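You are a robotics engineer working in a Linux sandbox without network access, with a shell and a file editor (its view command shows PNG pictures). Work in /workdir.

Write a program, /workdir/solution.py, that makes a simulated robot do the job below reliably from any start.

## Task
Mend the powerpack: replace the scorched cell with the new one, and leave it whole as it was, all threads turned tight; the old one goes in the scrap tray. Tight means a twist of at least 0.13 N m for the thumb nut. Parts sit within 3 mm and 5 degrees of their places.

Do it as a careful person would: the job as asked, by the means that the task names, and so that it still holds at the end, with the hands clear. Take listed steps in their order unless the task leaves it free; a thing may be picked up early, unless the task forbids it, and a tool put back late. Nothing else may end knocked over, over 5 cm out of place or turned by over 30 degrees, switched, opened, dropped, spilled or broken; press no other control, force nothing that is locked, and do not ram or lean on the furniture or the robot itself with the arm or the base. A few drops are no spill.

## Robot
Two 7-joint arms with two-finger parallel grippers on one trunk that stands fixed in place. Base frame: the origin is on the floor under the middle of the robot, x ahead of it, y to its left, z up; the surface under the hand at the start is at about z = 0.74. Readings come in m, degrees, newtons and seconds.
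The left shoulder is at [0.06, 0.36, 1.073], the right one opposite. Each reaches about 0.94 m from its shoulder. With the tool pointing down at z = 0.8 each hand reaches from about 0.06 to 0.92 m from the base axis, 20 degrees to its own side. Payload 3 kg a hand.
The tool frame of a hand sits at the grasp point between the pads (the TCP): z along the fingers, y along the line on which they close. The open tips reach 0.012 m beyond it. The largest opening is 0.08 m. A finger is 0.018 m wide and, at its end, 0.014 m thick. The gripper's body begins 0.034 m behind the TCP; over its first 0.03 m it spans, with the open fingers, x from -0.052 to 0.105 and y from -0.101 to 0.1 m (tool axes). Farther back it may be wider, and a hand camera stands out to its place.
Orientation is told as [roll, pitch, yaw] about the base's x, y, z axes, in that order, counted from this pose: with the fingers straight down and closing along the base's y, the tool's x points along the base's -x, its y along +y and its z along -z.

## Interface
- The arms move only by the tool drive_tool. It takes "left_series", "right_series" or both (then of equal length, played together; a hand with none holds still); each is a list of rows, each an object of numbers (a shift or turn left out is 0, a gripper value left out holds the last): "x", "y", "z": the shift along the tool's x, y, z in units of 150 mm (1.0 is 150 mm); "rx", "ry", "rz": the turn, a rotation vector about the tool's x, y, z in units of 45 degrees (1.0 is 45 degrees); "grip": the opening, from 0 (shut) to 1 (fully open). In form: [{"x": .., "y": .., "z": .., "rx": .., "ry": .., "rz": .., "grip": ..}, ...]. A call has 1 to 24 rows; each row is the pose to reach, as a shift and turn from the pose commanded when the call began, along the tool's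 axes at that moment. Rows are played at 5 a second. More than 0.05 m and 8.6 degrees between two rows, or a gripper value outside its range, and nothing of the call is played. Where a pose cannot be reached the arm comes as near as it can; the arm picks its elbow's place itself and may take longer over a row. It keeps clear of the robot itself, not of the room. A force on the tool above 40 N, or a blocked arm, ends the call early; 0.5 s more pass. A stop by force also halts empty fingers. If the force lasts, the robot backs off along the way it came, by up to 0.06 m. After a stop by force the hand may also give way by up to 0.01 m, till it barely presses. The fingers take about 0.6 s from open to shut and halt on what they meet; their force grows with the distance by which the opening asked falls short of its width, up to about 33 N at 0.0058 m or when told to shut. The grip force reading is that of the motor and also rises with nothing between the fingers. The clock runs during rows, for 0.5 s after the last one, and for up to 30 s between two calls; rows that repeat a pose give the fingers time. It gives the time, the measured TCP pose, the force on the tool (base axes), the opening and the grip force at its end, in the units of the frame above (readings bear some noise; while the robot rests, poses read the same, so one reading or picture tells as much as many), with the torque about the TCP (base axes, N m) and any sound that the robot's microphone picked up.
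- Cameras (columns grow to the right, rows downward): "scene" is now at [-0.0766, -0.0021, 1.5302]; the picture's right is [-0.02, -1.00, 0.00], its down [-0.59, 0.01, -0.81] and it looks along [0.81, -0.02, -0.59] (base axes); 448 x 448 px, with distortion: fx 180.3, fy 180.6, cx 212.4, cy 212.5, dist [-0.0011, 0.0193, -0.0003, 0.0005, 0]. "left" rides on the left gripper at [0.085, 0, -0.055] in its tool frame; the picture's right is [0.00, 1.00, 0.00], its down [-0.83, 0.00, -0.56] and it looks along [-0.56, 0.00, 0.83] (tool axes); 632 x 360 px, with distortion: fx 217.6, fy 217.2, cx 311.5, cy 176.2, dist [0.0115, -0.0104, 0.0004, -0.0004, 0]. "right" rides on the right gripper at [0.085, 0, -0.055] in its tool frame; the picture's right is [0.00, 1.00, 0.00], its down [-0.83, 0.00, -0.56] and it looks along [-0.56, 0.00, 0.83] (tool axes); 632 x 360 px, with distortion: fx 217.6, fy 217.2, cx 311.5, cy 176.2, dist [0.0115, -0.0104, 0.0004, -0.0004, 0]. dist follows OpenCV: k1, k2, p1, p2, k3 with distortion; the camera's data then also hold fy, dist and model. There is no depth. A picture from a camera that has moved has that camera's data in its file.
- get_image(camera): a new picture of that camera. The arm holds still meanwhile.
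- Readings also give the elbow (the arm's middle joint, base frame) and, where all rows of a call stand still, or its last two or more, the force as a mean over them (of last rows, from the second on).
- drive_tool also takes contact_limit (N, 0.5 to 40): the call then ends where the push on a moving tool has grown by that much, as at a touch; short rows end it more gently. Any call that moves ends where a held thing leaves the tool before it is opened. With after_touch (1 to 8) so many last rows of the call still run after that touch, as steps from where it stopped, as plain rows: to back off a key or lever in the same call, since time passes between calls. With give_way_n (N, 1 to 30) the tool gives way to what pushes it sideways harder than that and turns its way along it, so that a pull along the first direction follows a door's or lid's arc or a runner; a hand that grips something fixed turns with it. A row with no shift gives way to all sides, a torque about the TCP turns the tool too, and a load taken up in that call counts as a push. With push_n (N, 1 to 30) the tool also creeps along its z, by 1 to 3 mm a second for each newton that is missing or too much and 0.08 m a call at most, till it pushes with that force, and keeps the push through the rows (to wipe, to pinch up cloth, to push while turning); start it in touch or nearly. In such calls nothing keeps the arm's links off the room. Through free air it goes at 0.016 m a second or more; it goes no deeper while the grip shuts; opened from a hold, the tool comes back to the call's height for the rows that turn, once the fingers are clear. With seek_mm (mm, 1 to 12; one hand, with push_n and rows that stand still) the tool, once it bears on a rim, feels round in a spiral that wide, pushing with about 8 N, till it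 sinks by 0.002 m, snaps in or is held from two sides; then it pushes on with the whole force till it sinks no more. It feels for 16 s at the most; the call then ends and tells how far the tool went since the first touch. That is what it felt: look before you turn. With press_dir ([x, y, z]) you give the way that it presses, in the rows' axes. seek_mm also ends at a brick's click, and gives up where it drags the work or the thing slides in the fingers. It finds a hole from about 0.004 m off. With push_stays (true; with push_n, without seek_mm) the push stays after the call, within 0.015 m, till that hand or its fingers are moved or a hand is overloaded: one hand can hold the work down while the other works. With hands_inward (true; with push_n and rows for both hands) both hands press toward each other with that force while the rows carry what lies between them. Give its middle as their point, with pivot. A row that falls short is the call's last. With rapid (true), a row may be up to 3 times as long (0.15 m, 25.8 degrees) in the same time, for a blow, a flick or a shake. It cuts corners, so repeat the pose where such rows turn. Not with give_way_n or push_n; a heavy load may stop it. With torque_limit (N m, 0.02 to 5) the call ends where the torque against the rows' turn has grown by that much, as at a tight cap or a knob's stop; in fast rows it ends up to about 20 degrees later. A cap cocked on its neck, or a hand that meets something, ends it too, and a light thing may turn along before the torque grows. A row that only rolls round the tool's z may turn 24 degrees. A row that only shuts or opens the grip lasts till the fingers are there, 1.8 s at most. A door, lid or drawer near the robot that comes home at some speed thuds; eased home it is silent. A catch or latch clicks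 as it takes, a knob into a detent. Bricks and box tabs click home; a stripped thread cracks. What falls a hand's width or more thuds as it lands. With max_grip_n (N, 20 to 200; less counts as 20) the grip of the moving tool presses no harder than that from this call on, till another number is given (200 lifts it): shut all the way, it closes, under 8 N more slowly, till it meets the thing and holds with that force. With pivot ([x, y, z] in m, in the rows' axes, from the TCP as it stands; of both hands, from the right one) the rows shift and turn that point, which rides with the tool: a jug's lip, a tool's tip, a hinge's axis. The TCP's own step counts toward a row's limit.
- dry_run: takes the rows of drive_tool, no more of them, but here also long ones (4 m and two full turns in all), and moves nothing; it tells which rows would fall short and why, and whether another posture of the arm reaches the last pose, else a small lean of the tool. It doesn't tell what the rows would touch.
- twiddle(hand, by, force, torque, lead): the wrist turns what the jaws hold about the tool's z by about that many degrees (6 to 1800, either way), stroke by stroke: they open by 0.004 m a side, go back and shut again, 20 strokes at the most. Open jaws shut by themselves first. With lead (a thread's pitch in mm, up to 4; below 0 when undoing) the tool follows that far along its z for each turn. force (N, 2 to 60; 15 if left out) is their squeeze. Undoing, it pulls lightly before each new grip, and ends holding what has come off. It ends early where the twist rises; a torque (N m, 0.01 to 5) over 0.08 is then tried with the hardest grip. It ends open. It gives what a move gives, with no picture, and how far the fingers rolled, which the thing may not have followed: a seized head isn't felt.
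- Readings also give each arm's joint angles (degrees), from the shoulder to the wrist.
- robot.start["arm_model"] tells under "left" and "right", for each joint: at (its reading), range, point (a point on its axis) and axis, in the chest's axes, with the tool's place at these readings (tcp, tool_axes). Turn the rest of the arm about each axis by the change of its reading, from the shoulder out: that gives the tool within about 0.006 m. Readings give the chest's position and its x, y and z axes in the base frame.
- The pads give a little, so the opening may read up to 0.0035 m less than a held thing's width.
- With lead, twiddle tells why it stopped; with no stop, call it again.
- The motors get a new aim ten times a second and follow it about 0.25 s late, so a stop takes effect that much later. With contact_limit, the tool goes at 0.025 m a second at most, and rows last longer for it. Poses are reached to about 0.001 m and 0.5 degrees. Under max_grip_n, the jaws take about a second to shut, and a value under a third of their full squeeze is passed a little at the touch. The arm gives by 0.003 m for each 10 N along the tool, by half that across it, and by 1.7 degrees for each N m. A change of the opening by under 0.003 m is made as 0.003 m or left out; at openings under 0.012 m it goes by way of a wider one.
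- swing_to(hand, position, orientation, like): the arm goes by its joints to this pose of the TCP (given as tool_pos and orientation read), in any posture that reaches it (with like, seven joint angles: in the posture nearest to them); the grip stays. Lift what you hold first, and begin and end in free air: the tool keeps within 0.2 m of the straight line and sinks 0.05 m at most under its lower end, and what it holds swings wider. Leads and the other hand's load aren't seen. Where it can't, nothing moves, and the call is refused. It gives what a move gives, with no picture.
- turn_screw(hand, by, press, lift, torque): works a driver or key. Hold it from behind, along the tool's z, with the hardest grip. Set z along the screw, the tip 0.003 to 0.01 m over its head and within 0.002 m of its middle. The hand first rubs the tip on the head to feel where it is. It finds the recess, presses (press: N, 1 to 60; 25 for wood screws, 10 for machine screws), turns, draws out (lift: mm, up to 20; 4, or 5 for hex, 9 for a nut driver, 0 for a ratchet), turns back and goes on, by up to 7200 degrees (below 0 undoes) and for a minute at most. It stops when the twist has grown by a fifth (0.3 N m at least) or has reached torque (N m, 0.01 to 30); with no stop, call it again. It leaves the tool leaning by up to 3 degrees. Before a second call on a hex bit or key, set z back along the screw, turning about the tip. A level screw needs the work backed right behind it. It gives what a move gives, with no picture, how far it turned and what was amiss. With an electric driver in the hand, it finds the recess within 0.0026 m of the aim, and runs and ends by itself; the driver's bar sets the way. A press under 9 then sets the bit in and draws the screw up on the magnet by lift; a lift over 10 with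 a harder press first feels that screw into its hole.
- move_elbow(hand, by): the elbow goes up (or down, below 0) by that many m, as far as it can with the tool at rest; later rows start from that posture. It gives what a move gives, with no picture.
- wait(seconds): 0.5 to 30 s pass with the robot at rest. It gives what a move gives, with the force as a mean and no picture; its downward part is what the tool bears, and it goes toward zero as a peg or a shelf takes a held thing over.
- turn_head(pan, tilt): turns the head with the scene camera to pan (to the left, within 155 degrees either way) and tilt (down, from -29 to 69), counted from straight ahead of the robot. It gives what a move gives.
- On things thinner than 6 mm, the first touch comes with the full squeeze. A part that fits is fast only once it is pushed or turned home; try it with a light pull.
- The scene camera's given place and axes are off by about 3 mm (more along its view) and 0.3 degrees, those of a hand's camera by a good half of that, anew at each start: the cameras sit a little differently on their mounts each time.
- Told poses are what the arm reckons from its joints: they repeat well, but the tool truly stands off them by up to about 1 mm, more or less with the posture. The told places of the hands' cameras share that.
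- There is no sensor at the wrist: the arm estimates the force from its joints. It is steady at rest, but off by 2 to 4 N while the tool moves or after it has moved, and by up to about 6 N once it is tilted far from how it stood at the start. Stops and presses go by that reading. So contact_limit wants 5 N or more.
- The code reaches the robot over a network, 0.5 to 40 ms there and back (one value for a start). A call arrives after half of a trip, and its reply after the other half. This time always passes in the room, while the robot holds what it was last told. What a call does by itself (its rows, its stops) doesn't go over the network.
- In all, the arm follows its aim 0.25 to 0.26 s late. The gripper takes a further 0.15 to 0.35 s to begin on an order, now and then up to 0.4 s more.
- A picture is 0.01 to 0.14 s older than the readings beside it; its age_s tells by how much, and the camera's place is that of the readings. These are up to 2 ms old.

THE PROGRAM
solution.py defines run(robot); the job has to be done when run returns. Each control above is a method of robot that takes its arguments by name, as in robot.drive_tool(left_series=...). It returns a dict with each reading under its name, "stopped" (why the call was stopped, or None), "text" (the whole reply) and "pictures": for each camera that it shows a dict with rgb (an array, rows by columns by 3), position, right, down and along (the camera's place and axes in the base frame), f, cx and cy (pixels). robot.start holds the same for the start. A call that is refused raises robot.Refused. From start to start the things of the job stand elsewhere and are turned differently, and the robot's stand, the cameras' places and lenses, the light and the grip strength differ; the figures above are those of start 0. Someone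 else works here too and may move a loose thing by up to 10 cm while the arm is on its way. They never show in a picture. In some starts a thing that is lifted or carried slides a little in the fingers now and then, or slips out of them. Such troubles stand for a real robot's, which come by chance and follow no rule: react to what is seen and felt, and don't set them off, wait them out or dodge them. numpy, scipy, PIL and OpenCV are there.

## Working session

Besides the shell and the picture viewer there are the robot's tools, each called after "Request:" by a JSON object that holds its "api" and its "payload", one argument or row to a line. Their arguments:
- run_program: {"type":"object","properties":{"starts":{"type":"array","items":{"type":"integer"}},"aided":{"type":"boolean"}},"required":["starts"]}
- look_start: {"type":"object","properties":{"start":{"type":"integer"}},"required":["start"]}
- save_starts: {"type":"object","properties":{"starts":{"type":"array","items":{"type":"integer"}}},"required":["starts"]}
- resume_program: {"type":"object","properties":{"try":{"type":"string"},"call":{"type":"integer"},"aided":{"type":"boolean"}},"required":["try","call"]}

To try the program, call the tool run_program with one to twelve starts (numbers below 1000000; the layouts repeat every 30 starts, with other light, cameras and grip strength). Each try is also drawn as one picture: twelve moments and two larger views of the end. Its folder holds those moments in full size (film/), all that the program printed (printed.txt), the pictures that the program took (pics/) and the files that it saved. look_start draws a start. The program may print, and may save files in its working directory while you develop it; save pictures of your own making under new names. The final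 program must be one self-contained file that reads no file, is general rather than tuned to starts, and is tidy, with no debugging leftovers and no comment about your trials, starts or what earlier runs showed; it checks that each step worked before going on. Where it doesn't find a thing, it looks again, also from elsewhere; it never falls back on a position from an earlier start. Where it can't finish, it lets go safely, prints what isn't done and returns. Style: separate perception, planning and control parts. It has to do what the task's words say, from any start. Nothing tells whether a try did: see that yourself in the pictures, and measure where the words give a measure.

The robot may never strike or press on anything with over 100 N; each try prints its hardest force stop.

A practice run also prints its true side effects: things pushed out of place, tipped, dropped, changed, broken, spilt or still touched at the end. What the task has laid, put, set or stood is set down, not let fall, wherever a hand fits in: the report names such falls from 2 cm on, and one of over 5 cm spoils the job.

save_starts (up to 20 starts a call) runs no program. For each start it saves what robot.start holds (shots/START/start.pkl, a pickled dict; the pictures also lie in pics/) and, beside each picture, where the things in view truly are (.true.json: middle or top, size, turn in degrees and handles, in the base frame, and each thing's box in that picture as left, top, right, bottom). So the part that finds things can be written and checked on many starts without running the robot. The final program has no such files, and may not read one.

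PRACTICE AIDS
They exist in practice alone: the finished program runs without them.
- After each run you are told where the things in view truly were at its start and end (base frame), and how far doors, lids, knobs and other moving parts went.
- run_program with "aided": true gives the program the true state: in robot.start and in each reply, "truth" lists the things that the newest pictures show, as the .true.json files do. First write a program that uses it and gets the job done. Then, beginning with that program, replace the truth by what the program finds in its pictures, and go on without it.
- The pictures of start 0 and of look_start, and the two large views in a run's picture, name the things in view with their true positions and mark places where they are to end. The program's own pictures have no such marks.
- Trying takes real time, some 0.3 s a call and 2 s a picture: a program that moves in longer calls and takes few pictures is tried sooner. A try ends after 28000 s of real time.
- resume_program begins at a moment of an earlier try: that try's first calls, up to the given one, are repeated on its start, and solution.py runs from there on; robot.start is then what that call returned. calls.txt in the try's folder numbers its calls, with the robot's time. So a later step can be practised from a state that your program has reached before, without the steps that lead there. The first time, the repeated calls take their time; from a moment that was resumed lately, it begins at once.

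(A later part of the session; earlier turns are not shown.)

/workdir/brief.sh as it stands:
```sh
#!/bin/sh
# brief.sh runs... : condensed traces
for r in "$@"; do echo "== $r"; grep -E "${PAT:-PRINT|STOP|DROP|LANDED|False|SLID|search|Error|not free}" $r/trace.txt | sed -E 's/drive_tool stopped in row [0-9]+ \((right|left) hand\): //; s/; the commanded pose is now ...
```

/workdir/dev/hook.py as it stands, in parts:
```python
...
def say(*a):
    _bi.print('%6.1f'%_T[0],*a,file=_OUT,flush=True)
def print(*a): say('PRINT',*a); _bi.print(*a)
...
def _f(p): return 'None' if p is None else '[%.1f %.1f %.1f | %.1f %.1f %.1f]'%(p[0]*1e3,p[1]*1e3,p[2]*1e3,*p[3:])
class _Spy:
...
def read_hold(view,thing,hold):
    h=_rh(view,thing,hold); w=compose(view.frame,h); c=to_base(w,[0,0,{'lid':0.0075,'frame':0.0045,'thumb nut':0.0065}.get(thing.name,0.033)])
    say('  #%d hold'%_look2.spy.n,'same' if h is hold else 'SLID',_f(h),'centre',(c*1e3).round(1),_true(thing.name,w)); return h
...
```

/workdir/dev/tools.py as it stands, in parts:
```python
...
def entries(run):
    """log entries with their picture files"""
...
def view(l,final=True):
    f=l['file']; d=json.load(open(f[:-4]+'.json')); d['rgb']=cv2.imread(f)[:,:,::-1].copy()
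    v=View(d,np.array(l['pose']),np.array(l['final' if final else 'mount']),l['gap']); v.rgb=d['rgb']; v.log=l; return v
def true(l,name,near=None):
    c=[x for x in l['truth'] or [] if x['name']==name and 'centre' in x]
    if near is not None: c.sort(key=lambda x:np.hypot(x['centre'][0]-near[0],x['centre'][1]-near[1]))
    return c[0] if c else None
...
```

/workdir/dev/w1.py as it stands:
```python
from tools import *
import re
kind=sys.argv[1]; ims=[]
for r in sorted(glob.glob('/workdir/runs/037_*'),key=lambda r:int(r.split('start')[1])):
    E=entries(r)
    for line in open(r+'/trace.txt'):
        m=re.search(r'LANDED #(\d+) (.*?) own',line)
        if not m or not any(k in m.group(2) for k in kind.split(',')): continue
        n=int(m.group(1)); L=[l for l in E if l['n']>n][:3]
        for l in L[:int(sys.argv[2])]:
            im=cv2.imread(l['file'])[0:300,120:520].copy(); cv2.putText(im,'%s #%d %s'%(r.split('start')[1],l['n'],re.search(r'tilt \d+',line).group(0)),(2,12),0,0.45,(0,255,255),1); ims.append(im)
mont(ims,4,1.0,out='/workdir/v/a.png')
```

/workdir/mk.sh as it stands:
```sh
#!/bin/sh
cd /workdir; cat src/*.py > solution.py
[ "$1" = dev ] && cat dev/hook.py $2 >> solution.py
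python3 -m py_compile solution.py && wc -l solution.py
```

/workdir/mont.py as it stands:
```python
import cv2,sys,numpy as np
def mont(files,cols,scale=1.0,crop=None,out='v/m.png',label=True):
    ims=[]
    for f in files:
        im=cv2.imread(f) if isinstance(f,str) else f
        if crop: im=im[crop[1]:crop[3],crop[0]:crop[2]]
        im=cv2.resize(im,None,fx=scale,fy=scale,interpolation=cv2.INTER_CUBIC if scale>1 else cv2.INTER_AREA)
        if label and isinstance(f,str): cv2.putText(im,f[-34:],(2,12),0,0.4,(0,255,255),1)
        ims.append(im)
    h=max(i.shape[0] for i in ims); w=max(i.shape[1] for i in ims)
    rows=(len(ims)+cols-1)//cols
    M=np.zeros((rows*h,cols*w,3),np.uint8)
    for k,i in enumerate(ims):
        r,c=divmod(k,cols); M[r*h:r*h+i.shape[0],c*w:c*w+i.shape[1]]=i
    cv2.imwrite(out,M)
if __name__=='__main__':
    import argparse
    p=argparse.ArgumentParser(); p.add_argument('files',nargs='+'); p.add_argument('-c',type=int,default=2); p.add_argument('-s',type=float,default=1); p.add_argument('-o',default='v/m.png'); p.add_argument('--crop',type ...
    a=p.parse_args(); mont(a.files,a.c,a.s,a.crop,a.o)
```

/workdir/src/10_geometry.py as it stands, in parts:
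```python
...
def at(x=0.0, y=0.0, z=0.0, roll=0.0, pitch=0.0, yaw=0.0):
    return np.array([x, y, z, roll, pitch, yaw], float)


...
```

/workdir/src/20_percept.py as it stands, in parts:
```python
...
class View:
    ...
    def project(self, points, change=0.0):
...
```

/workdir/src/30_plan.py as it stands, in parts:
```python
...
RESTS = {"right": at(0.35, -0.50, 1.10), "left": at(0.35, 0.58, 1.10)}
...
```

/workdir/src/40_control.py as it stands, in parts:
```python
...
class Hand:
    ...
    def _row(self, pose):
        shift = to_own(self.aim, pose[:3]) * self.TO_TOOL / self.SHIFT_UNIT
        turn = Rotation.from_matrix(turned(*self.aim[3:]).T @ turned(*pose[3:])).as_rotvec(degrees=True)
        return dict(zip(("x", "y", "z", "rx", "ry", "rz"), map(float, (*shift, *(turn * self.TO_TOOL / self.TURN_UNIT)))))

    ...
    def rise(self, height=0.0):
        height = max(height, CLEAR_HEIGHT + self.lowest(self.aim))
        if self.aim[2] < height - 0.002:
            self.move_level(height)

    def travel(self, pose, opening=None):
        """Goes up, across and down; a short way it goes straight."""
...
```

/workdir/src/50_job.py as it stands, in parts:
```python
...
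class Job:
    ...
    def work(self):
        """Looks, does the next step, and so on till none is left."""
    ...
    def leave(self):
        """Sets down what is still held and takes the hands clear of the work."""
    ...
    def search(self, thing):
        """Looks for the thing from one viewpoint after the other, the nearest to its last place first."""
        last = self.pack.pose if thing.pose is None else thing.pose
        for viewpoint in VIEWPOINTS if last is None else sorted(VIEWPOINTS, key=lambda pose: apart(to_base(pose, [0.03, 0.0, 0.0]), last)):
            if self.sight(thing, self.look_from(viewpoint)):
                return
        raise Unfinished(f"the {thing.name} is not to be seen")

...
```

View /workdir/v/a.png

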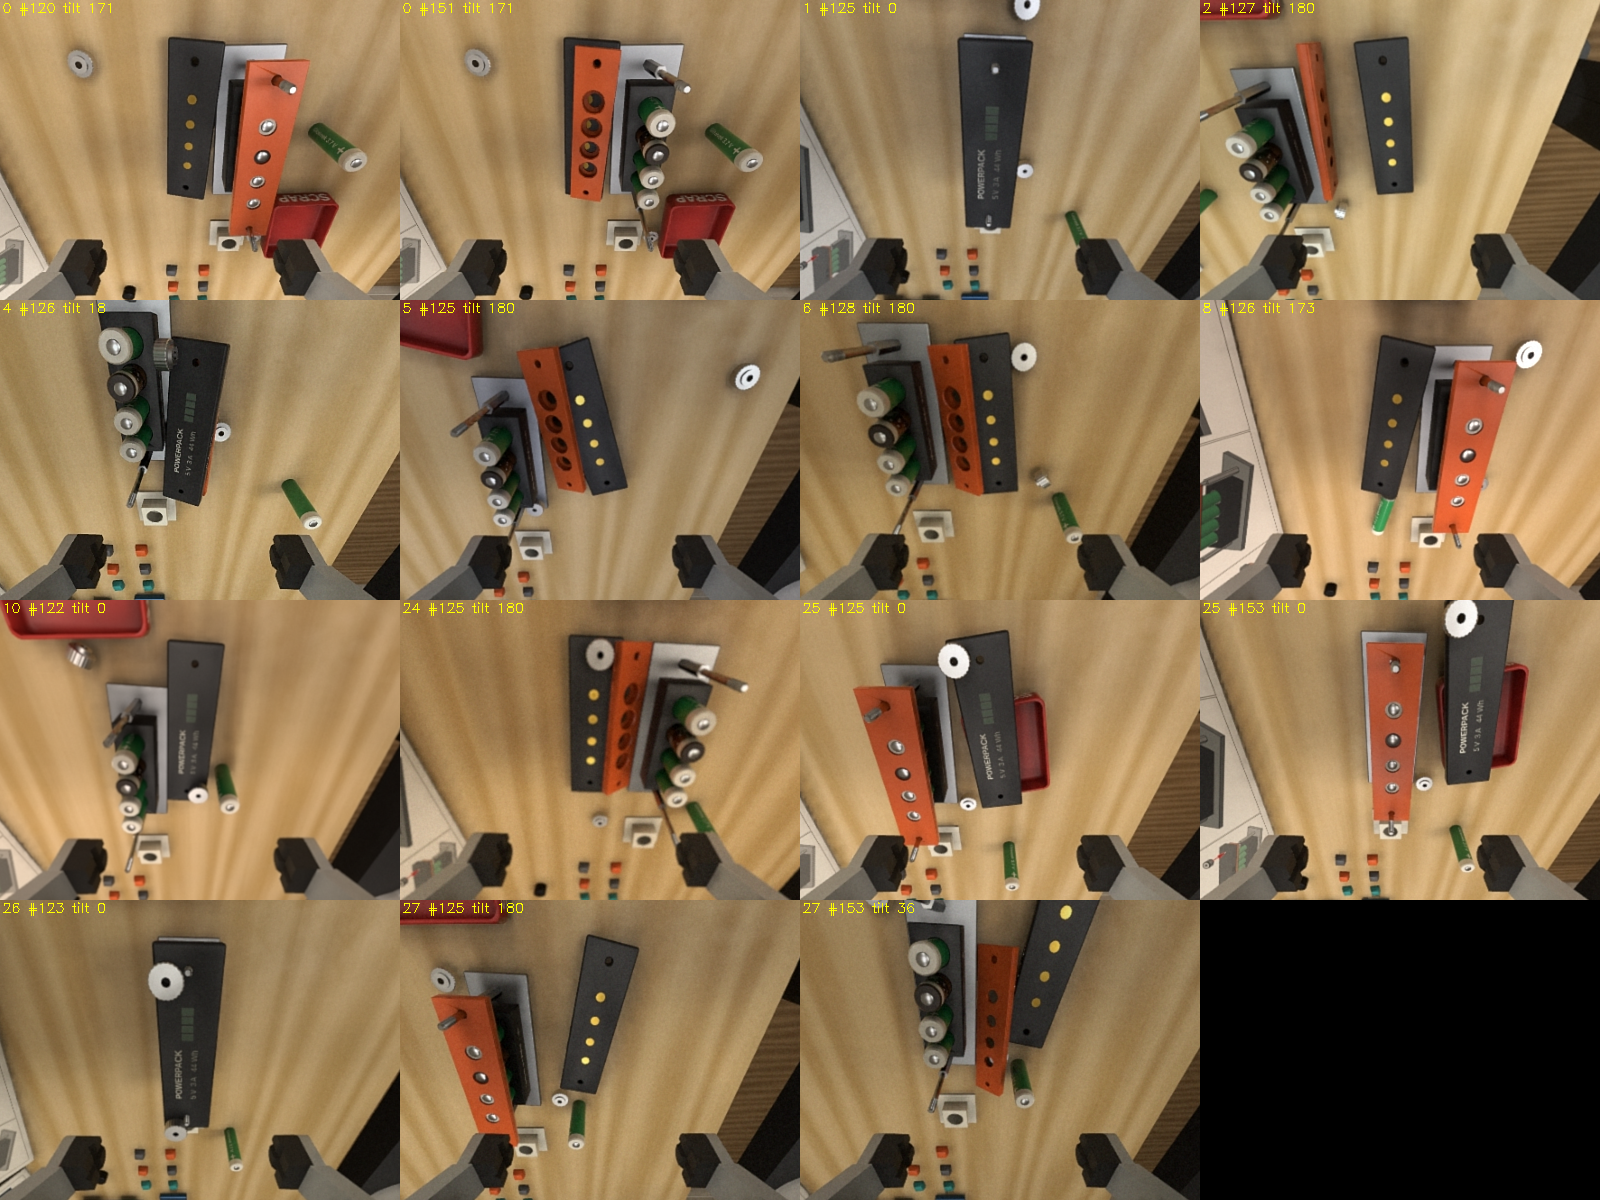

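```bash
cd /workdir && PAT="DROP|LANDED" N=40 W=200 ./brief.sh runs/035_* | sed -E "s/'//g; s/\[(move|_line), //g; s/_line, //; s/move, //g" | cut -c1-170
```

```text
== runs/035_start12
 241.6 DROP nut #45 [562.9 -109.5 866 | 0.1 0 250.4] move_level, lift, remove_nut, g]
 253.8 LANDED #52 [(b nut, [0.563, 0.017, 0.836], 0, -90), (b nut, [0.563, -0.109, 0.841], 0, 74)]
 369.8 DROP nut #117 [380 -64.1 838.1 | -0.1 0 45] travel, set_down, g, park]
== runs/035_start14
 491.8 DROP lid #99 [417.4 -19.9 904.1 | 0 -0 4.1] travel, look_from, look_beside, park]
 497.6 LANDED #104 [(frame, [0.421, -0.016, 0.764], 15, 179), (t lid, [0.391, -0.014, 0.769], 15, 177)]
 541.9 DROP scorched cell #132 [472 -151.9 864.9 | -0 -0 90] travel, set_down, g, park]
 549.6 LANDED #138 [( cell, [0.459, -0.192, 0.749], 90, -17)]
== runs/035_start15
 244.3 DROP nut #45 [511.2 -127 904.2 | 0.1 -0.2 199.4] travel, look_from, look_beside, park]
 254.3 LANDED #51 [(b nut, [0.562, -0.033, 0.836], 0, -90), (b nut, [0.511, -0.119, 0.751], 90, 37)]
== runs/035_start16
 508.7 DROP lid #103 [280.9 73.3 904.4 | 0 -0 89.4] travel, look_from, look_beside, park]
 515.4 LANDED #108 [(t lid, [0.321, 0.053, 0.756], 0, -90)]
 539 DROP scorched cell #121 [511.2 -54.8 950 | 0 -0 89.2] move_level, rise, travel, look_from]
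 545.3 LANDED #126 [( cell, [0.513, -0.056, 0.781], 0, -79)]
 559.4 DROP scorched cell #135 [510.9 -56.3 950 | 0.1 0 89.2] move_level, rise, travel, look_from]
 565.7 LANDED #140 [( cell, [0.513, -0.056, 0.781], 0, -79)]
 666.5 DROP lid #212 [255.4 54.1 903.8 | 0.1 -0 89.6] travel, look_from, look_beside, replace_frame]
 673.4 LANDED #217 [(t lid, [0.268, 0.057, 0.747], 0, -91)]
== runs/035_start17
 530 DROP nut #98 [512.3 -24.3 903.9 | -0.1 0.7 186.1] travel, look_from, look_beside, park]
 539.4 LANDED #104 [(b nut, [0.521, -0.015, 0.746], 0, 26), (b nut, [0.416, 0.009, 0.746], 0, -127)]
 643.4 DROP new cell #176 [471.7 -47.5 952.5 | 0 0 91.2] travel, look_from, look_beside, seat]
 649.6 LANDED #181 [( cell, [0.495, -0.026, 0.749], 90, 65)]
 814.3 DROP nut #298 [348 -94 903.8 | 0 -0 180] travel, look_from, look_beside, park]
 823.7 LANDED #304 [(b nut, [0.521, -0.011, 0.746], 0, 38), (b nut, [0.349, -0.068, 0.746], 0, 20)]
== runs/035_start18
 514.8 DROP lid #103 [372 208.1 815.2 | -0 0.2 90.3] travel, set_down, g, park]
 522.9 LANDED #109 [(frame, [0.513, 0.055, 0.81], 0, -89), (t lid, [0.373, 0.208, 0.747], 0, -89)]
 553.9 DROP frame #126 [448 276.6 792.8 | -0 0.3 90.5] travel, set_down, g, park]
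 562.5 LANDED #132 [(frame, [0.445, 0.276, 0.744], 0, -89), (t lid, [0.373, 0.208, 0.747], 0, -89)]
 627.8 DROP new cell #177 [420.2 -33.5 952 | 0 0 -0] travel, set_down, g, park]
 641.1 LANDED #184 [( cell, [0.414, -0.065, 0.749], 90, -4)]
 740.3 DROP new cell #256 [575.4 122.9 905.5 | 0 7.7 125] travel, look_from, look_beside, park]
 748.3 LANDED #261 [( cell, [0.599, 0.138, 0.749], 90, -47)]
 774 DROP new cell #275 [451 210.4 903.7 | -0.1 0 89] travel, look_from, look_beside, park]
 780.2 LANDED #280 [( cell, [0.666, 0.114, 0.749], 90, -34)]
== runs/035_start19
 533.7 DROP frame #122 [495.3 144.7 903.6 | 0 0 88.6] travel, look_from, look_beside, park]
 540.8 LANDED #127 [(frame, [0.388, 0.119, 0.744], 180, -111), (t lid, [0.36, 0.236, 0.747], 0, -91)]
 599.5 DROP new cell #167 [661.8 260.3 952.1 | -0 -0 -89.9] move_level, rise, travel, look_from]
 612.5 LANDED #174 [( cell, [0.662, 0.259, 0.773], 0, -55)]
 638.2 DROP new cell #190 [589.7 282.8 952 | 0 -0.1 -55.4] travel, look_from, look_beside, park]
 650.6 LANDED #197 [( cell, [0.668, 0.292, 0.749], 90, -75)]
 683 DROP new cell #215 [460 263.8 793.2 | -0 0.1 -90] travel, set_down, g, park]
 697.7 LANDED #223 [( cell, [0.46, 0.263, 0.749], 90, 180)]
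 724.1 DROP new cell #240 [326 -36 922.5 | 0 -0 90] travel, look_from, look_beside, park]
 730.5 LANDED #245 [( cell, [0.32, 0.014, 0.749], 90, -175)]
== runs/035_start20
 244.6 DROP nut #45 [563.2 -109.8 904.1 | 0.4 -0.1 250.8] move_level, rise, travel, look_from]
 255.8 LANDED #51 [(b nut, [0.561, 0.016, 0.836], 0, -89), (b nut, [0.563, -0.11, 0.841], 0, 81)]
 344.4 DROP nut #93 [390.2 -55.4 904 | -2.9 -2.2 44.2] move_level, rise, travel, look_from]
 349.3 LANDED #98 [(b nut, [0.444, -0.062, 0.836], 0, -21), (b nut, [0.41, -0.051, 0.746], 180, 146)]
 572.9 DROP nut #117 [411.6 -102.8 904.1 | -0.2 0.6 198.8] travel, look_from, look_beside, park]
 580.3 LANDED #122 [(b nut, [0.367, -0.224, 0.746], 180, 2), (b nut, [0.41, -0.051, 0.746], 180, 146)]
 629.1 DROP scorched cell #156 [508.6 -90.4 845.3 | -0 0 167] move_level, lift, take_off, scrap_old]
 636.6 LANDED #162 [( cell, [0.509, -0.09, 0.781], 0, -13)]
 715.3 DROP lid #218 [411.8 68.2 774.5 | -0 -0 167.2] move_level, lift, pick_up, g]
 721 LANDED #222 [(frame, [0.412, 0.069, 0.744], 0, -13), (t lid, [0.383, -0.082, 0.886], 0, -13)]
== runs/035_start21
 572 DROP new cell #153 [600.3 85.3 815 | -0 0 74.9] move_level, lift, pick_up, g]
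 579.6 LANDED #159 [( cell, [0.622, 0.076, 0.749], 90, -113)]
 608.3 DROP new cell #177 [373.9 8.7 921.1 | -0 -4.2 104.4] travel, look_from, look_beside, park]
 614 LANDED #181 [( cell, [0.332, 0.079, 0.749], 90, 31)]
 682.3 DROP new cell #223 [377.1 -14.5 765.5 | 0 0 45.1] move_level, lift, pick_up, g]
 689.8 LANDED #229 [( cell, [0.364, 0.002, 0.749], 90, 136)]
 725.5 DROP new cell #247 [407.3 -77.4 903.5 | -0 -0 165.2] travel, look_from, look_beside, park]
 735.5 LANDED #253 [( cell, [0.406, -0.074, 0.749], 90, -23)]
 759 DROP new cell #267 [407.5 -70.4 767.5 | 0 20 67.1] move_level, lift, pick_up, g]
 767.2 LANDED #273 [( cell, [0.386, -0.066, 0.749], 90, 157)]
== runs/035_start22
 246.9 DROP nut #43 [363.8 -71.6 904 | 0.1 -0 103.7] travel, look_from, look_beside, park]
 253.4 LANDED #48 [(b nut, [0.561, -0.033, 0.836], 0, -90), (b nut, [0.362, -0.07, 0.746], 0, -66)]
 464.9 DROP nut #67 [467.3 6 904 | 0.1 0.1 163.7] travel, look_from, look_beside, park]
 473.3 LANDED #72 [(b nut, [0.419, -0.058, 0.746], 0, 11), (b nut, [0.362, -0.07, 0.746], 0, -66)]
 495.7 DROP lid #85 [270 86.8 904.6 | 0 -0 90.5] travel, look_from, look_beside, park]
 502.9 LANDED #90 [(frame, [0.561, -0.094, 0.81], 0, -89), (t lid, [0.254, 0.226, 0.007], 180, -103)]
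 633.3 DROP new cell #170 [478.5 -52.5 951.8 | 0 -0 96.3] travel, look_from, look_beside, seat]
 640.1 LANDED #175 [( cell, [0.522, -0.057, 0.749], 90, -177)]
== runs/035_start23
 472 DROP nut #76 [540.5 155.5 903.9 | 0 0.1 222.8] travel, look_from, look_beside, park]
 482.6 LANDED #82 [(b nut, [0.548, 0.163, 0.836], 0, 65), (b nut, [0.416, 0.095, 0.746], 0, -88)]
== runs/035_start3
 516.4 DROP lid #104 [263.3 224.8 904.7 | 0 -0 90.4] travel, look_from, look_beside, park]
 523.4 LANDED #109 [(frame, [0.345, 0.17, 0.745], 0, -129), (t lid, [0.289, 0.208, 0.753], 5, -92)]
```

```bash
cd /workdir/dev && cat > w2.py <<'E'
from tools import *
import re
ims=[]
for r in sorted(glob.glob('/workdir/runs/037_*'),key=lambda r:int(r.split('start')[1])):
    E=entries(r)
    for line in open(r+'/trace.txt'):
        m=re.search(r'LANDED #(\d+) thumb nut own \[(.*?)\] tilt (\d+)',line)
        if not m: continue
        n=int(m.group(1)); L=[l for l in E if l['n']>n][:3]
        for l in L[:2]:
            t=true(l,'thumb nut',l['pose']); v=view(l)
            if t is None: continue
            u=v.project(np.array([t['centre']]))[0].astype(int); im=cv2.copyMakeBorder(cv2.imread(l['file']),50,50,50,50,0)[u[1]+15:u[1]+85,u[0]+15:u[0]+85]
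            im=cv2.resize(im,None,fx=2.8,fy=2.8,interpolation=cv2.INTER_CUBIC); cv2.putText(im,'%s #%d t%s'%(r.split('start')[1],l['n'],m.group(3)),(2,12),0,0.45,(0,255,255),1); ims.append(im)
mont(ims,8,1.0,out='/workdir/v/a.png')
E
python3 w2.py
```

```text
(no output)
```

View /workdir/v/a.png

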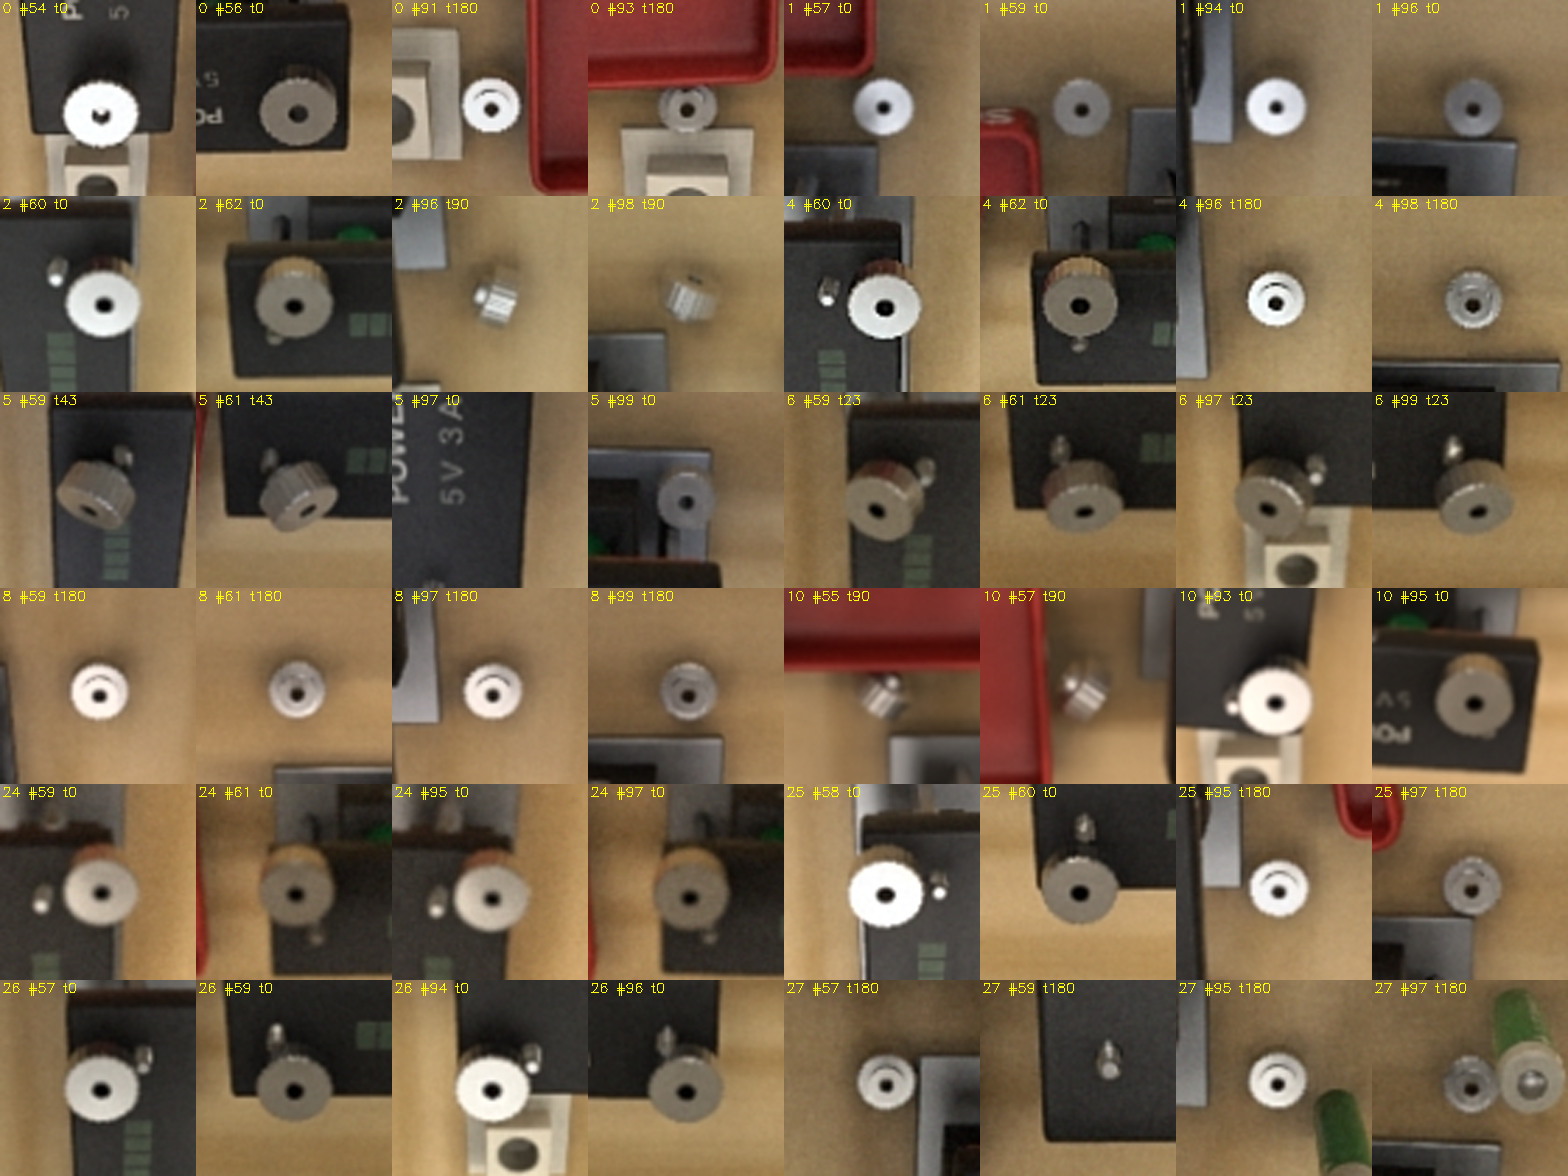

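```bash
cd /workdir && cat dev/x_nuts.py; sed -n 92,104p runs/037_start8/calls.txt | cut -c1-150; cat > dev/x_flip.py <<'E'

def run(robot):
    job=Job(_Spy(robot)); R,L=job.right,job.left
    def dry(h,p):
        r=h.robot.dry_run(**{h.side+'_series':[h._row(p)]}); say('dry',h.side,_f(p),r['text'][:300].replace('\n',' '))
    R.rise(0.95); R.travel(at(0.42,-0.1,1.0,yaw=90)); L.travel(at(0.42,0.3,1.05,yaw=-90))
    for x in (0.35,0.42,0.5):
        for z in (0.9,0.95,1.0):
            dry(R,at(x,0.0,z,0,-90,90)); dry(L,at(x,0.0,z,0,-90,-90))
    L.travel(RESTS['left'])
    job.swapped=job.scrapped=job.checked=True; job.TRIES=2
    try: job.work()
    except Unfinished as u: print('unfinished',u)
    job.leave()
E
./mk.sh dev dev/x_flip.py
```

```text
_init=Job.__init__
def _init2(self,robot):
    _init(self,robot); self.swapped=self.scrapped=True
Job.__init__=_init2
92 503.6 s drive_tool
93 504.9 s drive_tool
94 504.9 s get_image
95 508.1 s drive_tool
96 509.8 s drive_tool
97 509.9 s get_image
98 513.0 s drive_tool
99 513.1 s get_image
100 518.0 s drive_tool
101 519.2 s drive_tool
102 519.2 s get_image
103 520.2 s drive_tool
104 525.1 s drive_tool
1563 solution.py
```

Request:
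{"api": "resume_program", "payload": {
  "try": "037_start8",
  "call": 102,
  "aided": true
}}

```text
start 8: the program ran to its end; ended at 1488 s after 276 calls; force stops 0; side effects: none; picture: runs/038_start8/film.png
truly, at the start (base frame, m): contact lid middle [0.563, 0.055, 0.822], turned -90.0 degrees; battery cell middle [0.563, 0.089, 0.781], turned -90.0 degrees; battery cell middle [0.563, 0.066, 0.781], turned -90.0 degrees; new cell middle [0.62, 0.14, 0.773], turned -51.0 degrees; battery cell middle [0.563, 0.021, 0.781], turned -90.0 degrees; thumb nut middle [0.563, 0.118, 0.836], turned -90.0 degrees; thumb nut middle [0.563, -0.008, 0.836], turned -90.0 degrees; scorched cell middle [0.563, 0.044, 0.781], turned -90.0 degrees; scrap tray top [0.593, -0.102, 0.744], turned 178.0 degrees; swab tube middle [0.47, -0.194, 0.785], turned -90.0 degrees; scrap tray middle [0.593, -0.102, 0.752], turned 178.0 degrees; lens fluid bottle middle [0.48, -0.247, 0.774], turned -90.0 degrees; cleaning caddy middle [0.483, -0.272, 0.752], turned -90.0 degrees; powerpack base middle [0.563, 0.055, 0.79], turned -90.0 degrees; red lens brush middle [0.38, -0.212, 0.788], turned -90.0 degrees; cell stand middle [0.563, 0.205, 0.751], turned -90.0 degrees
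truly, at the end (base frame, m): cell frame middle [0.558, 0.056, 0.81], turned -90.0 degrees; contact lid middle [0.558, 0.056, 0.822], turned -90.0 degrees; battery cell middle [0.558, 0.089, 0.781], turned -90.0 degrees; battery cell middle [0.558, 0.067, 0.781], turned -89.0 degrees; new cell middle [0.62, 0.14, 0.773], turned -51.0 degrees; battery cell middle [0.558, 0.022, 0.781], turned -89.0 degrees; thumb nut middle [0.558, 0.119, 0.836], turned 73.0 degrees; thumb nut middle [0.559, -0.007, 0.836], turned -135.0 degrees; scorched cell middle [0.558, 0.044, 0.781], turned -90.0 degrees; scrap tray top [0.593, -0.102, 0.744], turned 178.0 degrees; screen spray middle [0.39, -0.344, 0.795], turned -90.0 degrees; air blower middle [0.385, -0.277, 0.798], turned -90.0 degrees; putty pot middle [0.475, -0.317, 0.769], turned -90.0 degrees; red lens brush middle [0.38, -0.212, 0.788], turned -90.0 degrees; keypad base middle [0.595, 0.54, 0.755], turned -90.0 degrees; lens fluid bottle middle [0.48, -0.247, 0.774], turned -90.0 degrees
While trying to screw the second thumb nut on: the nut does not come down on the lid.
While trying to screw the second thumb nut on: the nut does not come down on the lid.
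unfinished too many tries to screw the second thumb nut on
```

```bash
cd /workdir && cut -c1-260 runs/038_start8/trace.txt | head -120
```

```text
 529.0 dry right [350.0 0.0 900.0 | 0.0 -90.0 90.0] every row is in reach
 529.0 dry left [350.0 0.0 900.0 | 0.0 -90.0 -90.0] every row is in reach
 529.0 dry right [350.0 0.0 950.0 | 0.0 -90.0 90.0] every row is in reach
 529.0 dry left [350.0 0.0 950.0 | 0.0 -90.0 -90.0] every row is in reach
 529.0 dry right [350.0 0.0 1000.0 | 0.0 -90.0 90.0] every row is in reach
 529.0 dry left [350.0 0.0 1000.0 | 0.0 -90.0 -90.0] every row is in reach
 529.0 dry right [420.0 0.0 900.0 | 0.0 -90.0 90.0] every row is in reach
 529.0 dry left [420.0 0.0 900.0 | 0.0 -90.0 -90.0] every row is in reach
 529.0 dry right [420.0 0.0 950.0 | 0.0 -90.0 90.0] every row is in reach
 529.0 dry left [420.0 0.0 950.0 | 0.0 -90.0 -90.0] every row is in reach
 529.0 dry right [420.0 0.0 1000.0 | 0.0 -90.0 90.0] every row is in reach
 529.0 dry left [420.0 0.0 1000.0 | 0.0 -90.0 -90.0] every row is in reach
 529.0 dry right [500.0 0.0 900.0 | 0.0 -90.0 90.0] every row is in reach
 529.0 dry left [500.0 0.0 900.0 | 0.0 -90.0 -90.0] every row is in reach
 529.0 dry right [500.0 0.0 950.0 | 0.0 -90.0 90.0] every row is in reach
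 529.0 dry left [500.0 0.0 950.0 | 0.0 -90.0 -90.0] every row is in reach
 529.0 dry right [500.0 0.0 1000.0 | 0.0 -90.0 90.0] every row is in reach
 529.0 dry left [500.0 0.0 1000.0 | 0.0 -90.0 -90.0] every row is in reach
 559.8   #38 pack [559.0 56.8 740.0 | 0.0 0.0 90.0] lid {} true [0.56, 0.056, 0.79] yaw -90.0 tilt 0
 578.2   mount [-0.6 1.2 -1.8 | -0.0 0.0 -0.1] seat [0.0 0.0 75.0 | 0.0 -0.0 -0.0]
 580.4   #54 pack [559.6 55.6 740.0 | 0.0 0.0 90.3] lid {} true [0.56, 0.056, 0.79] yaw -90.0 tilt 0
 580.4 #54 search scorched cell
 588.3   #58 sight scorched cell False None 
 592.1   #60 sight scorched cell False None 
 595.8   #62 sight scorched cell False None 
 602.3   #65 sight scorched cell False None 
 609.0   #68 sight scorched cell False None 
 612.4   #70 sight scorched cell False None 
 615.9   #72 sight scorched cell True [278.0 589.0 740.0 | 0.0 0.0 0.0] true [0.56, 0.045, 0.781] yaw -90.0 tilt 0
 615.9 #72 search thumb nut
 622.5   #75 sight thumb nut False None 
 625.9   #77 sight thumb nut True [501.9 -15.3 740.0 | 0.0 0.0 0.0] true [0.502, -0.015, 0.746] yaw 101.0 tilt 180
 625.9 #77 search thumb nut
 629.2   #79 sight thumb nut False None 
 632.7   #81 sight thumb nut True [609.8 177.7 740.0 | 0.0 0.0 0.0] true [0.512, 0.12, 0.746] yaw 105.0 tilt 180
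 632.7 #81 replace_nut -1
 632.7 #81 pick_up thumb nut None
 637.1   #84 sight thumb nut True [500.7 -16.9 740.0 | 0.0 0.0 0.0] true [0.502, -0.015, 0.746] yaw 101.0 tilt 180
 650.1   #92 take r 0.0196 [8.2 0.0 -14.3 | -0.0 -40.4 0.0] hand 40 180
 656.9 #96 set_down [420.0 60.0 740.0 | 0.0 0.0 90.0]
 665.8   #101 touch 7.9 over 748.2 [420.1 62.8 756.1 | 0.0 40.2 90.0]
 673.1   #107 sight thumb nut True [420.1 57.0 740.0 | 0.0 0.0 0.0] true [0.42, 0.058, 0.746] yaw 11.0 tilt 180
 674.1 #108 pick_up thumb nut None
 677.4   #111 sight thumb nut True [418.5 56.5 740.0 | 0.0 0.0 0.0] true [0.42, 0.058, 0.746] yaw 11.0 tilt 180
 683.1   #115 take r 0.0199 [-0.3 -0.0 -14.5 | 0.0 -0.1 -0.0] hand 0 45
 684.5 #116 seat [-63.0 0.0 95.0 | 0.0 0.0 0.0] 0.099 0.002
 691.3   #122 hold SLID [-0.3 -0.2 -12.1 | 0.0 -0.1 -0.0] centre [560.5  -7.6 874.4] true [0.56, -0.005, 0.872] yaw 56.0 tilt 180
 695.3   #126 touch 13.5 over 840.1 [559.2 -7.4 853.6 | 0.0 0.1 90.4]
 696.2   #128 hold same [-0.3 -0.2 -12.1 | 0.0 -0.1 -0.0] centre [559.5  -7.8 849. ] true [0.559, -0.005, 0.847] yaw 56.0 tilt 180
 701.4   #133 touch 13.5 over 840.1 [559.6 -5.4 853.6 | 0.0 0.1 89.8]
 702.4   #135 hold same [-0.3 -0.2 -12.1 | 0.0 -0.1 -0.0] centre [559.7  -6.1 849.4] true [0.559, -0.003, 0.847] yaw 56.0 tilt 180
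 706.4   #139 touch 13.4 over 840.1 [558.6 -6.2 853.5 | 0.0 0.1 90.4]
 707.3   #141 hold same [-0.3 -0.2 -12.1 | 0.0 -0.1 -0.0] centre [558.5  -6.6 849.2] true [0.558, -0.004, 0.847] yaw 56.0 tilt 180
 711.3   #145 touch 13.6 over 840.1 [558.6 -7.7 853.7 | 0.0 0.1 90.4]
 712.2   #147 hold same [-0.3 -0.2 -12.1 | 0.0 -0.1 -0.0] centre [558.8  -8.3 848.9] true [0.558, -0.006, 0.847] yaw 56.0 tilt 180
 718.3   #152 touch 3.8 over 840.1 [560.0 -9.1 843.9 | 0.0 0.1 90.4]
 784.4   #155 twiddle 1080.0 0.12 -> 1080.0 [0.5586, -0.0074, 0.849] [0.6, -0.8, -90.5] None
 846.0   #156 twiddle 900.0 0.12 -> 900.0 [0.5582, -0.0079, 0.8493] [0.7, -1.0, -91.3] None
 854.5   #163 pack [559.2 55.2 740.0 | 0.0 0.0 89.5] lid {-1: -2.2} true [0.559, 0.055, 0.79] yaw -90.0 tilt 0
 854.5 #163 replace_nut 1
 854.5 #163 pick_up thumb nut None
 863.0   #167 sight thumb nut False [609.8 177.7 740.0 | 0.0 0.0 0.0] true [0.512, 0.12, 0.746] yaw 105.0 tilt 180
 863.0 #167 search thumb nut
 871.8   #171 sight thumb nut True [511.8 119.6 740.0 | 0.0 0.0 0.0] true [0.512, 0.12, 0.746] yaw 105.0 tilt 180
 875.7   #174 sight thumb nut True [509.4 119.5 740.0 | 0.0 0.0 0.0] true [0.512, 0.12, 0.746] yaw 105.0 tilt 180
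 890.3   #183 take r 0.0194 [7.4 -0.0 -14.0 | 0.0 -39.8 0.0] hand 40 180
 897.1 #187 set_down [420.0 52.0 740.0 | 0.0 0.0 90.0]
 905.9   #192 touch 8.2 over 747.5 [420.1 55.7 755.7 | 0.0 39.8 89.9]
 913.4   #198 sight thumb nut True [420.3 48.7 740.0 | 0.0 0.0 0.0] true [0.42, 0.05, 0.746] yaw 15.0 tilt 180
 914.4 #199 pick_up thumb nut None
 917.6   #202 sight thumb nut True [418.5 48.2 740.0 | 0.0 0.0 0.0] true [0.42, 0.05, 0.746] yaw 15.0 tilt 180
 923.0   #206 take r 0.0199 [-0.0 0.0 -14.4 | -0.0 -0.1 0.0] hand 0 45
 924.3 #207 seat [63.0 0.0 95.0 | 0.0 0.0 0.0] 0.099 0.002
 931.2   #213 hold SLID [-0.1 -0.2 -12.2 | -0.0 -0.1 0.0] centre [560.1 118.1 873.2] true [0.56, 0.121, 0.871] yaw 59.0 tilt 180
 936.6   #218 touch 13.4 over 840.2 [559.8 118.6 853.6 | 0.0 0.2 89.2]
 937.5   #220 hold same [-0.1 -0.2 -12.2 | -0.0 -0.1 0.0] centre [560.  118.4 849.3] true [0.56, 0.121, 0.847] yaw 59.0 tilt 180
 941.8   #224 touch 13.3 over 840.2 [559.6 119.5 853.5 | 0.0 0.2 89.7]
 942.7   #226 hold same [-0.1 -0.2 -12.2 | -0.0 -0.1 0.0] centre [560.1 119.5 849. ] true [0.559, 0.122, 0.847] yaw 59.0 tilt 180
 948.0   #231 touch 13.4 over 840.2 [557.9 118.6 853.6 | 0.0 0.2 89.3]
 948.9   #233 hold same [-0.1 -0.2 -12.2 | -0.0 -0.1 0.0] centre [558.  118.5 849. ] true [0.558, 0.121, 0.847] yaw 59.0 tilt 180
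 954.1   #238 touch 13.3 over 840.2 [557.7 118.6 853.5 | 0.0 0.2 89.3]
 955.0   #240 hold same [-0.1 -0.2 -12.2 | -0.0 -0.1 0.0] centre [558.1 118.4 849.3] true [0.558, 0.121, 0.847] yaw 59.0 tilt 180
 961.5   #245 touch 4.0 over 840.2 [560.3 116.4 844.2 | 0.1 0.2 89.8]
1027.8   #248 twiddle 1080.0 0.12 -> 1070.0 [0.559, 0.1187, 0.8477] [-0.1, -1.2, -80.3] None
1089.1   #249 twiddle 1080.0 0.12 -> 900.0 [0.559, 0.1182, 0.8474] [-0.2, -1.4, -80.5] None
1150.2   #250 twiddle 1080.0 0.12 -> 900.0 [0.5586, 0.119, 0.8484] [-0.1, -1.5, -80.9] None
1210.0   #251 twiddle 730.0 0.12 -> 730.0 [0.5583, 0.1186, 0.8489] [0.0, 1.4, 89.0] None
1210.0 PRINT While trying to screw the second thumb nut on: the nut does not come down on the lid.
1215.2   #255 pack [558.8 54.9 740.0 | 0.0 0.0 89.6] lid {-1: -2.6, 1: -2.7} true [0.559, 0.055, 0.79] yaw -90.0 tilt 0
1215.2 #255 replace_nut 1
1287.1   #260 twiddle 1080.0 0.12 -> 1070.0 [0.5587, 0.1179, 0.8439] [0.6, -0.8, -80.6] None
1348.8   #261 twiddle 1080.0 0.12 -> 900.0 [0.5569, 0.1181, 0.844] [0.4, -0.9, -80.7] None
1411.5   #264 twiddle 1080.0 0.12 -> 900.0 [0.557, 0.119, 0.8446] [0.4, -0.3, -80.8] None
1473.0   #267 twiddle 730.0 0.12 -> 730.0 [0.5573, 0.118, 0.8451] [0.1, -0.7, 89.4] None
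1475.3 PRINT While trying to screw the second thumb nut on: the nut does not come down on the lid.
1481.6   #274 pack [558.3 55.6 740.0 | 0.0 0.0 90.3] lid {-1: -2.6, 1: -3.3} true [0.558, 0.055, 0.79] yaw -90.0 tilt 0
1481.6 PRINT unfinished too many tries to screw the second thumb nut on
```

```bash
cd /workdir/dev && python3 w1.py scorched 2; python3 - <<'E'
from tools import *
l=[l for l in entries('037_start5') if l['n']==125][0]
for t in l['truth']:
    if t['name'] in('contact lid','cell frame','thumb nut'): print(t)
E
```

```text
{'name': 'cell frame', 'centre': [0.511, 0.025, 0.756], 'size': [0.146, 0.034, 0.009], 'yaw': -82.0, 'tilt': 156, 'foot_top_z': [0.74, 0.772]}
{'name': 'contact lid', 'centre': [0.479, 0.026, 0.747], 'size': [0.156, 0.044, 0.015], 'yaw': -73.0, 'tilt': 180, 'foot_top_z': [0.74, 0.755]}
{'name': 'thumb nut', 'centre': [0.547, 0.123, 0.754], 'size': [0.021, 0.021, 0.013], 'yaw': 87.0, 'tilt': 0, 'foot_top_z': [0.748, 0.761]}
{'name': 'thumb nut', 'centre': [0.341, -0.025, 0.746], 'size': [0.021, 0.021, 0.013], 'yaw': -55.0, 'tilt': 180, 'foot_top_z': [0.74, 0.753]}
```

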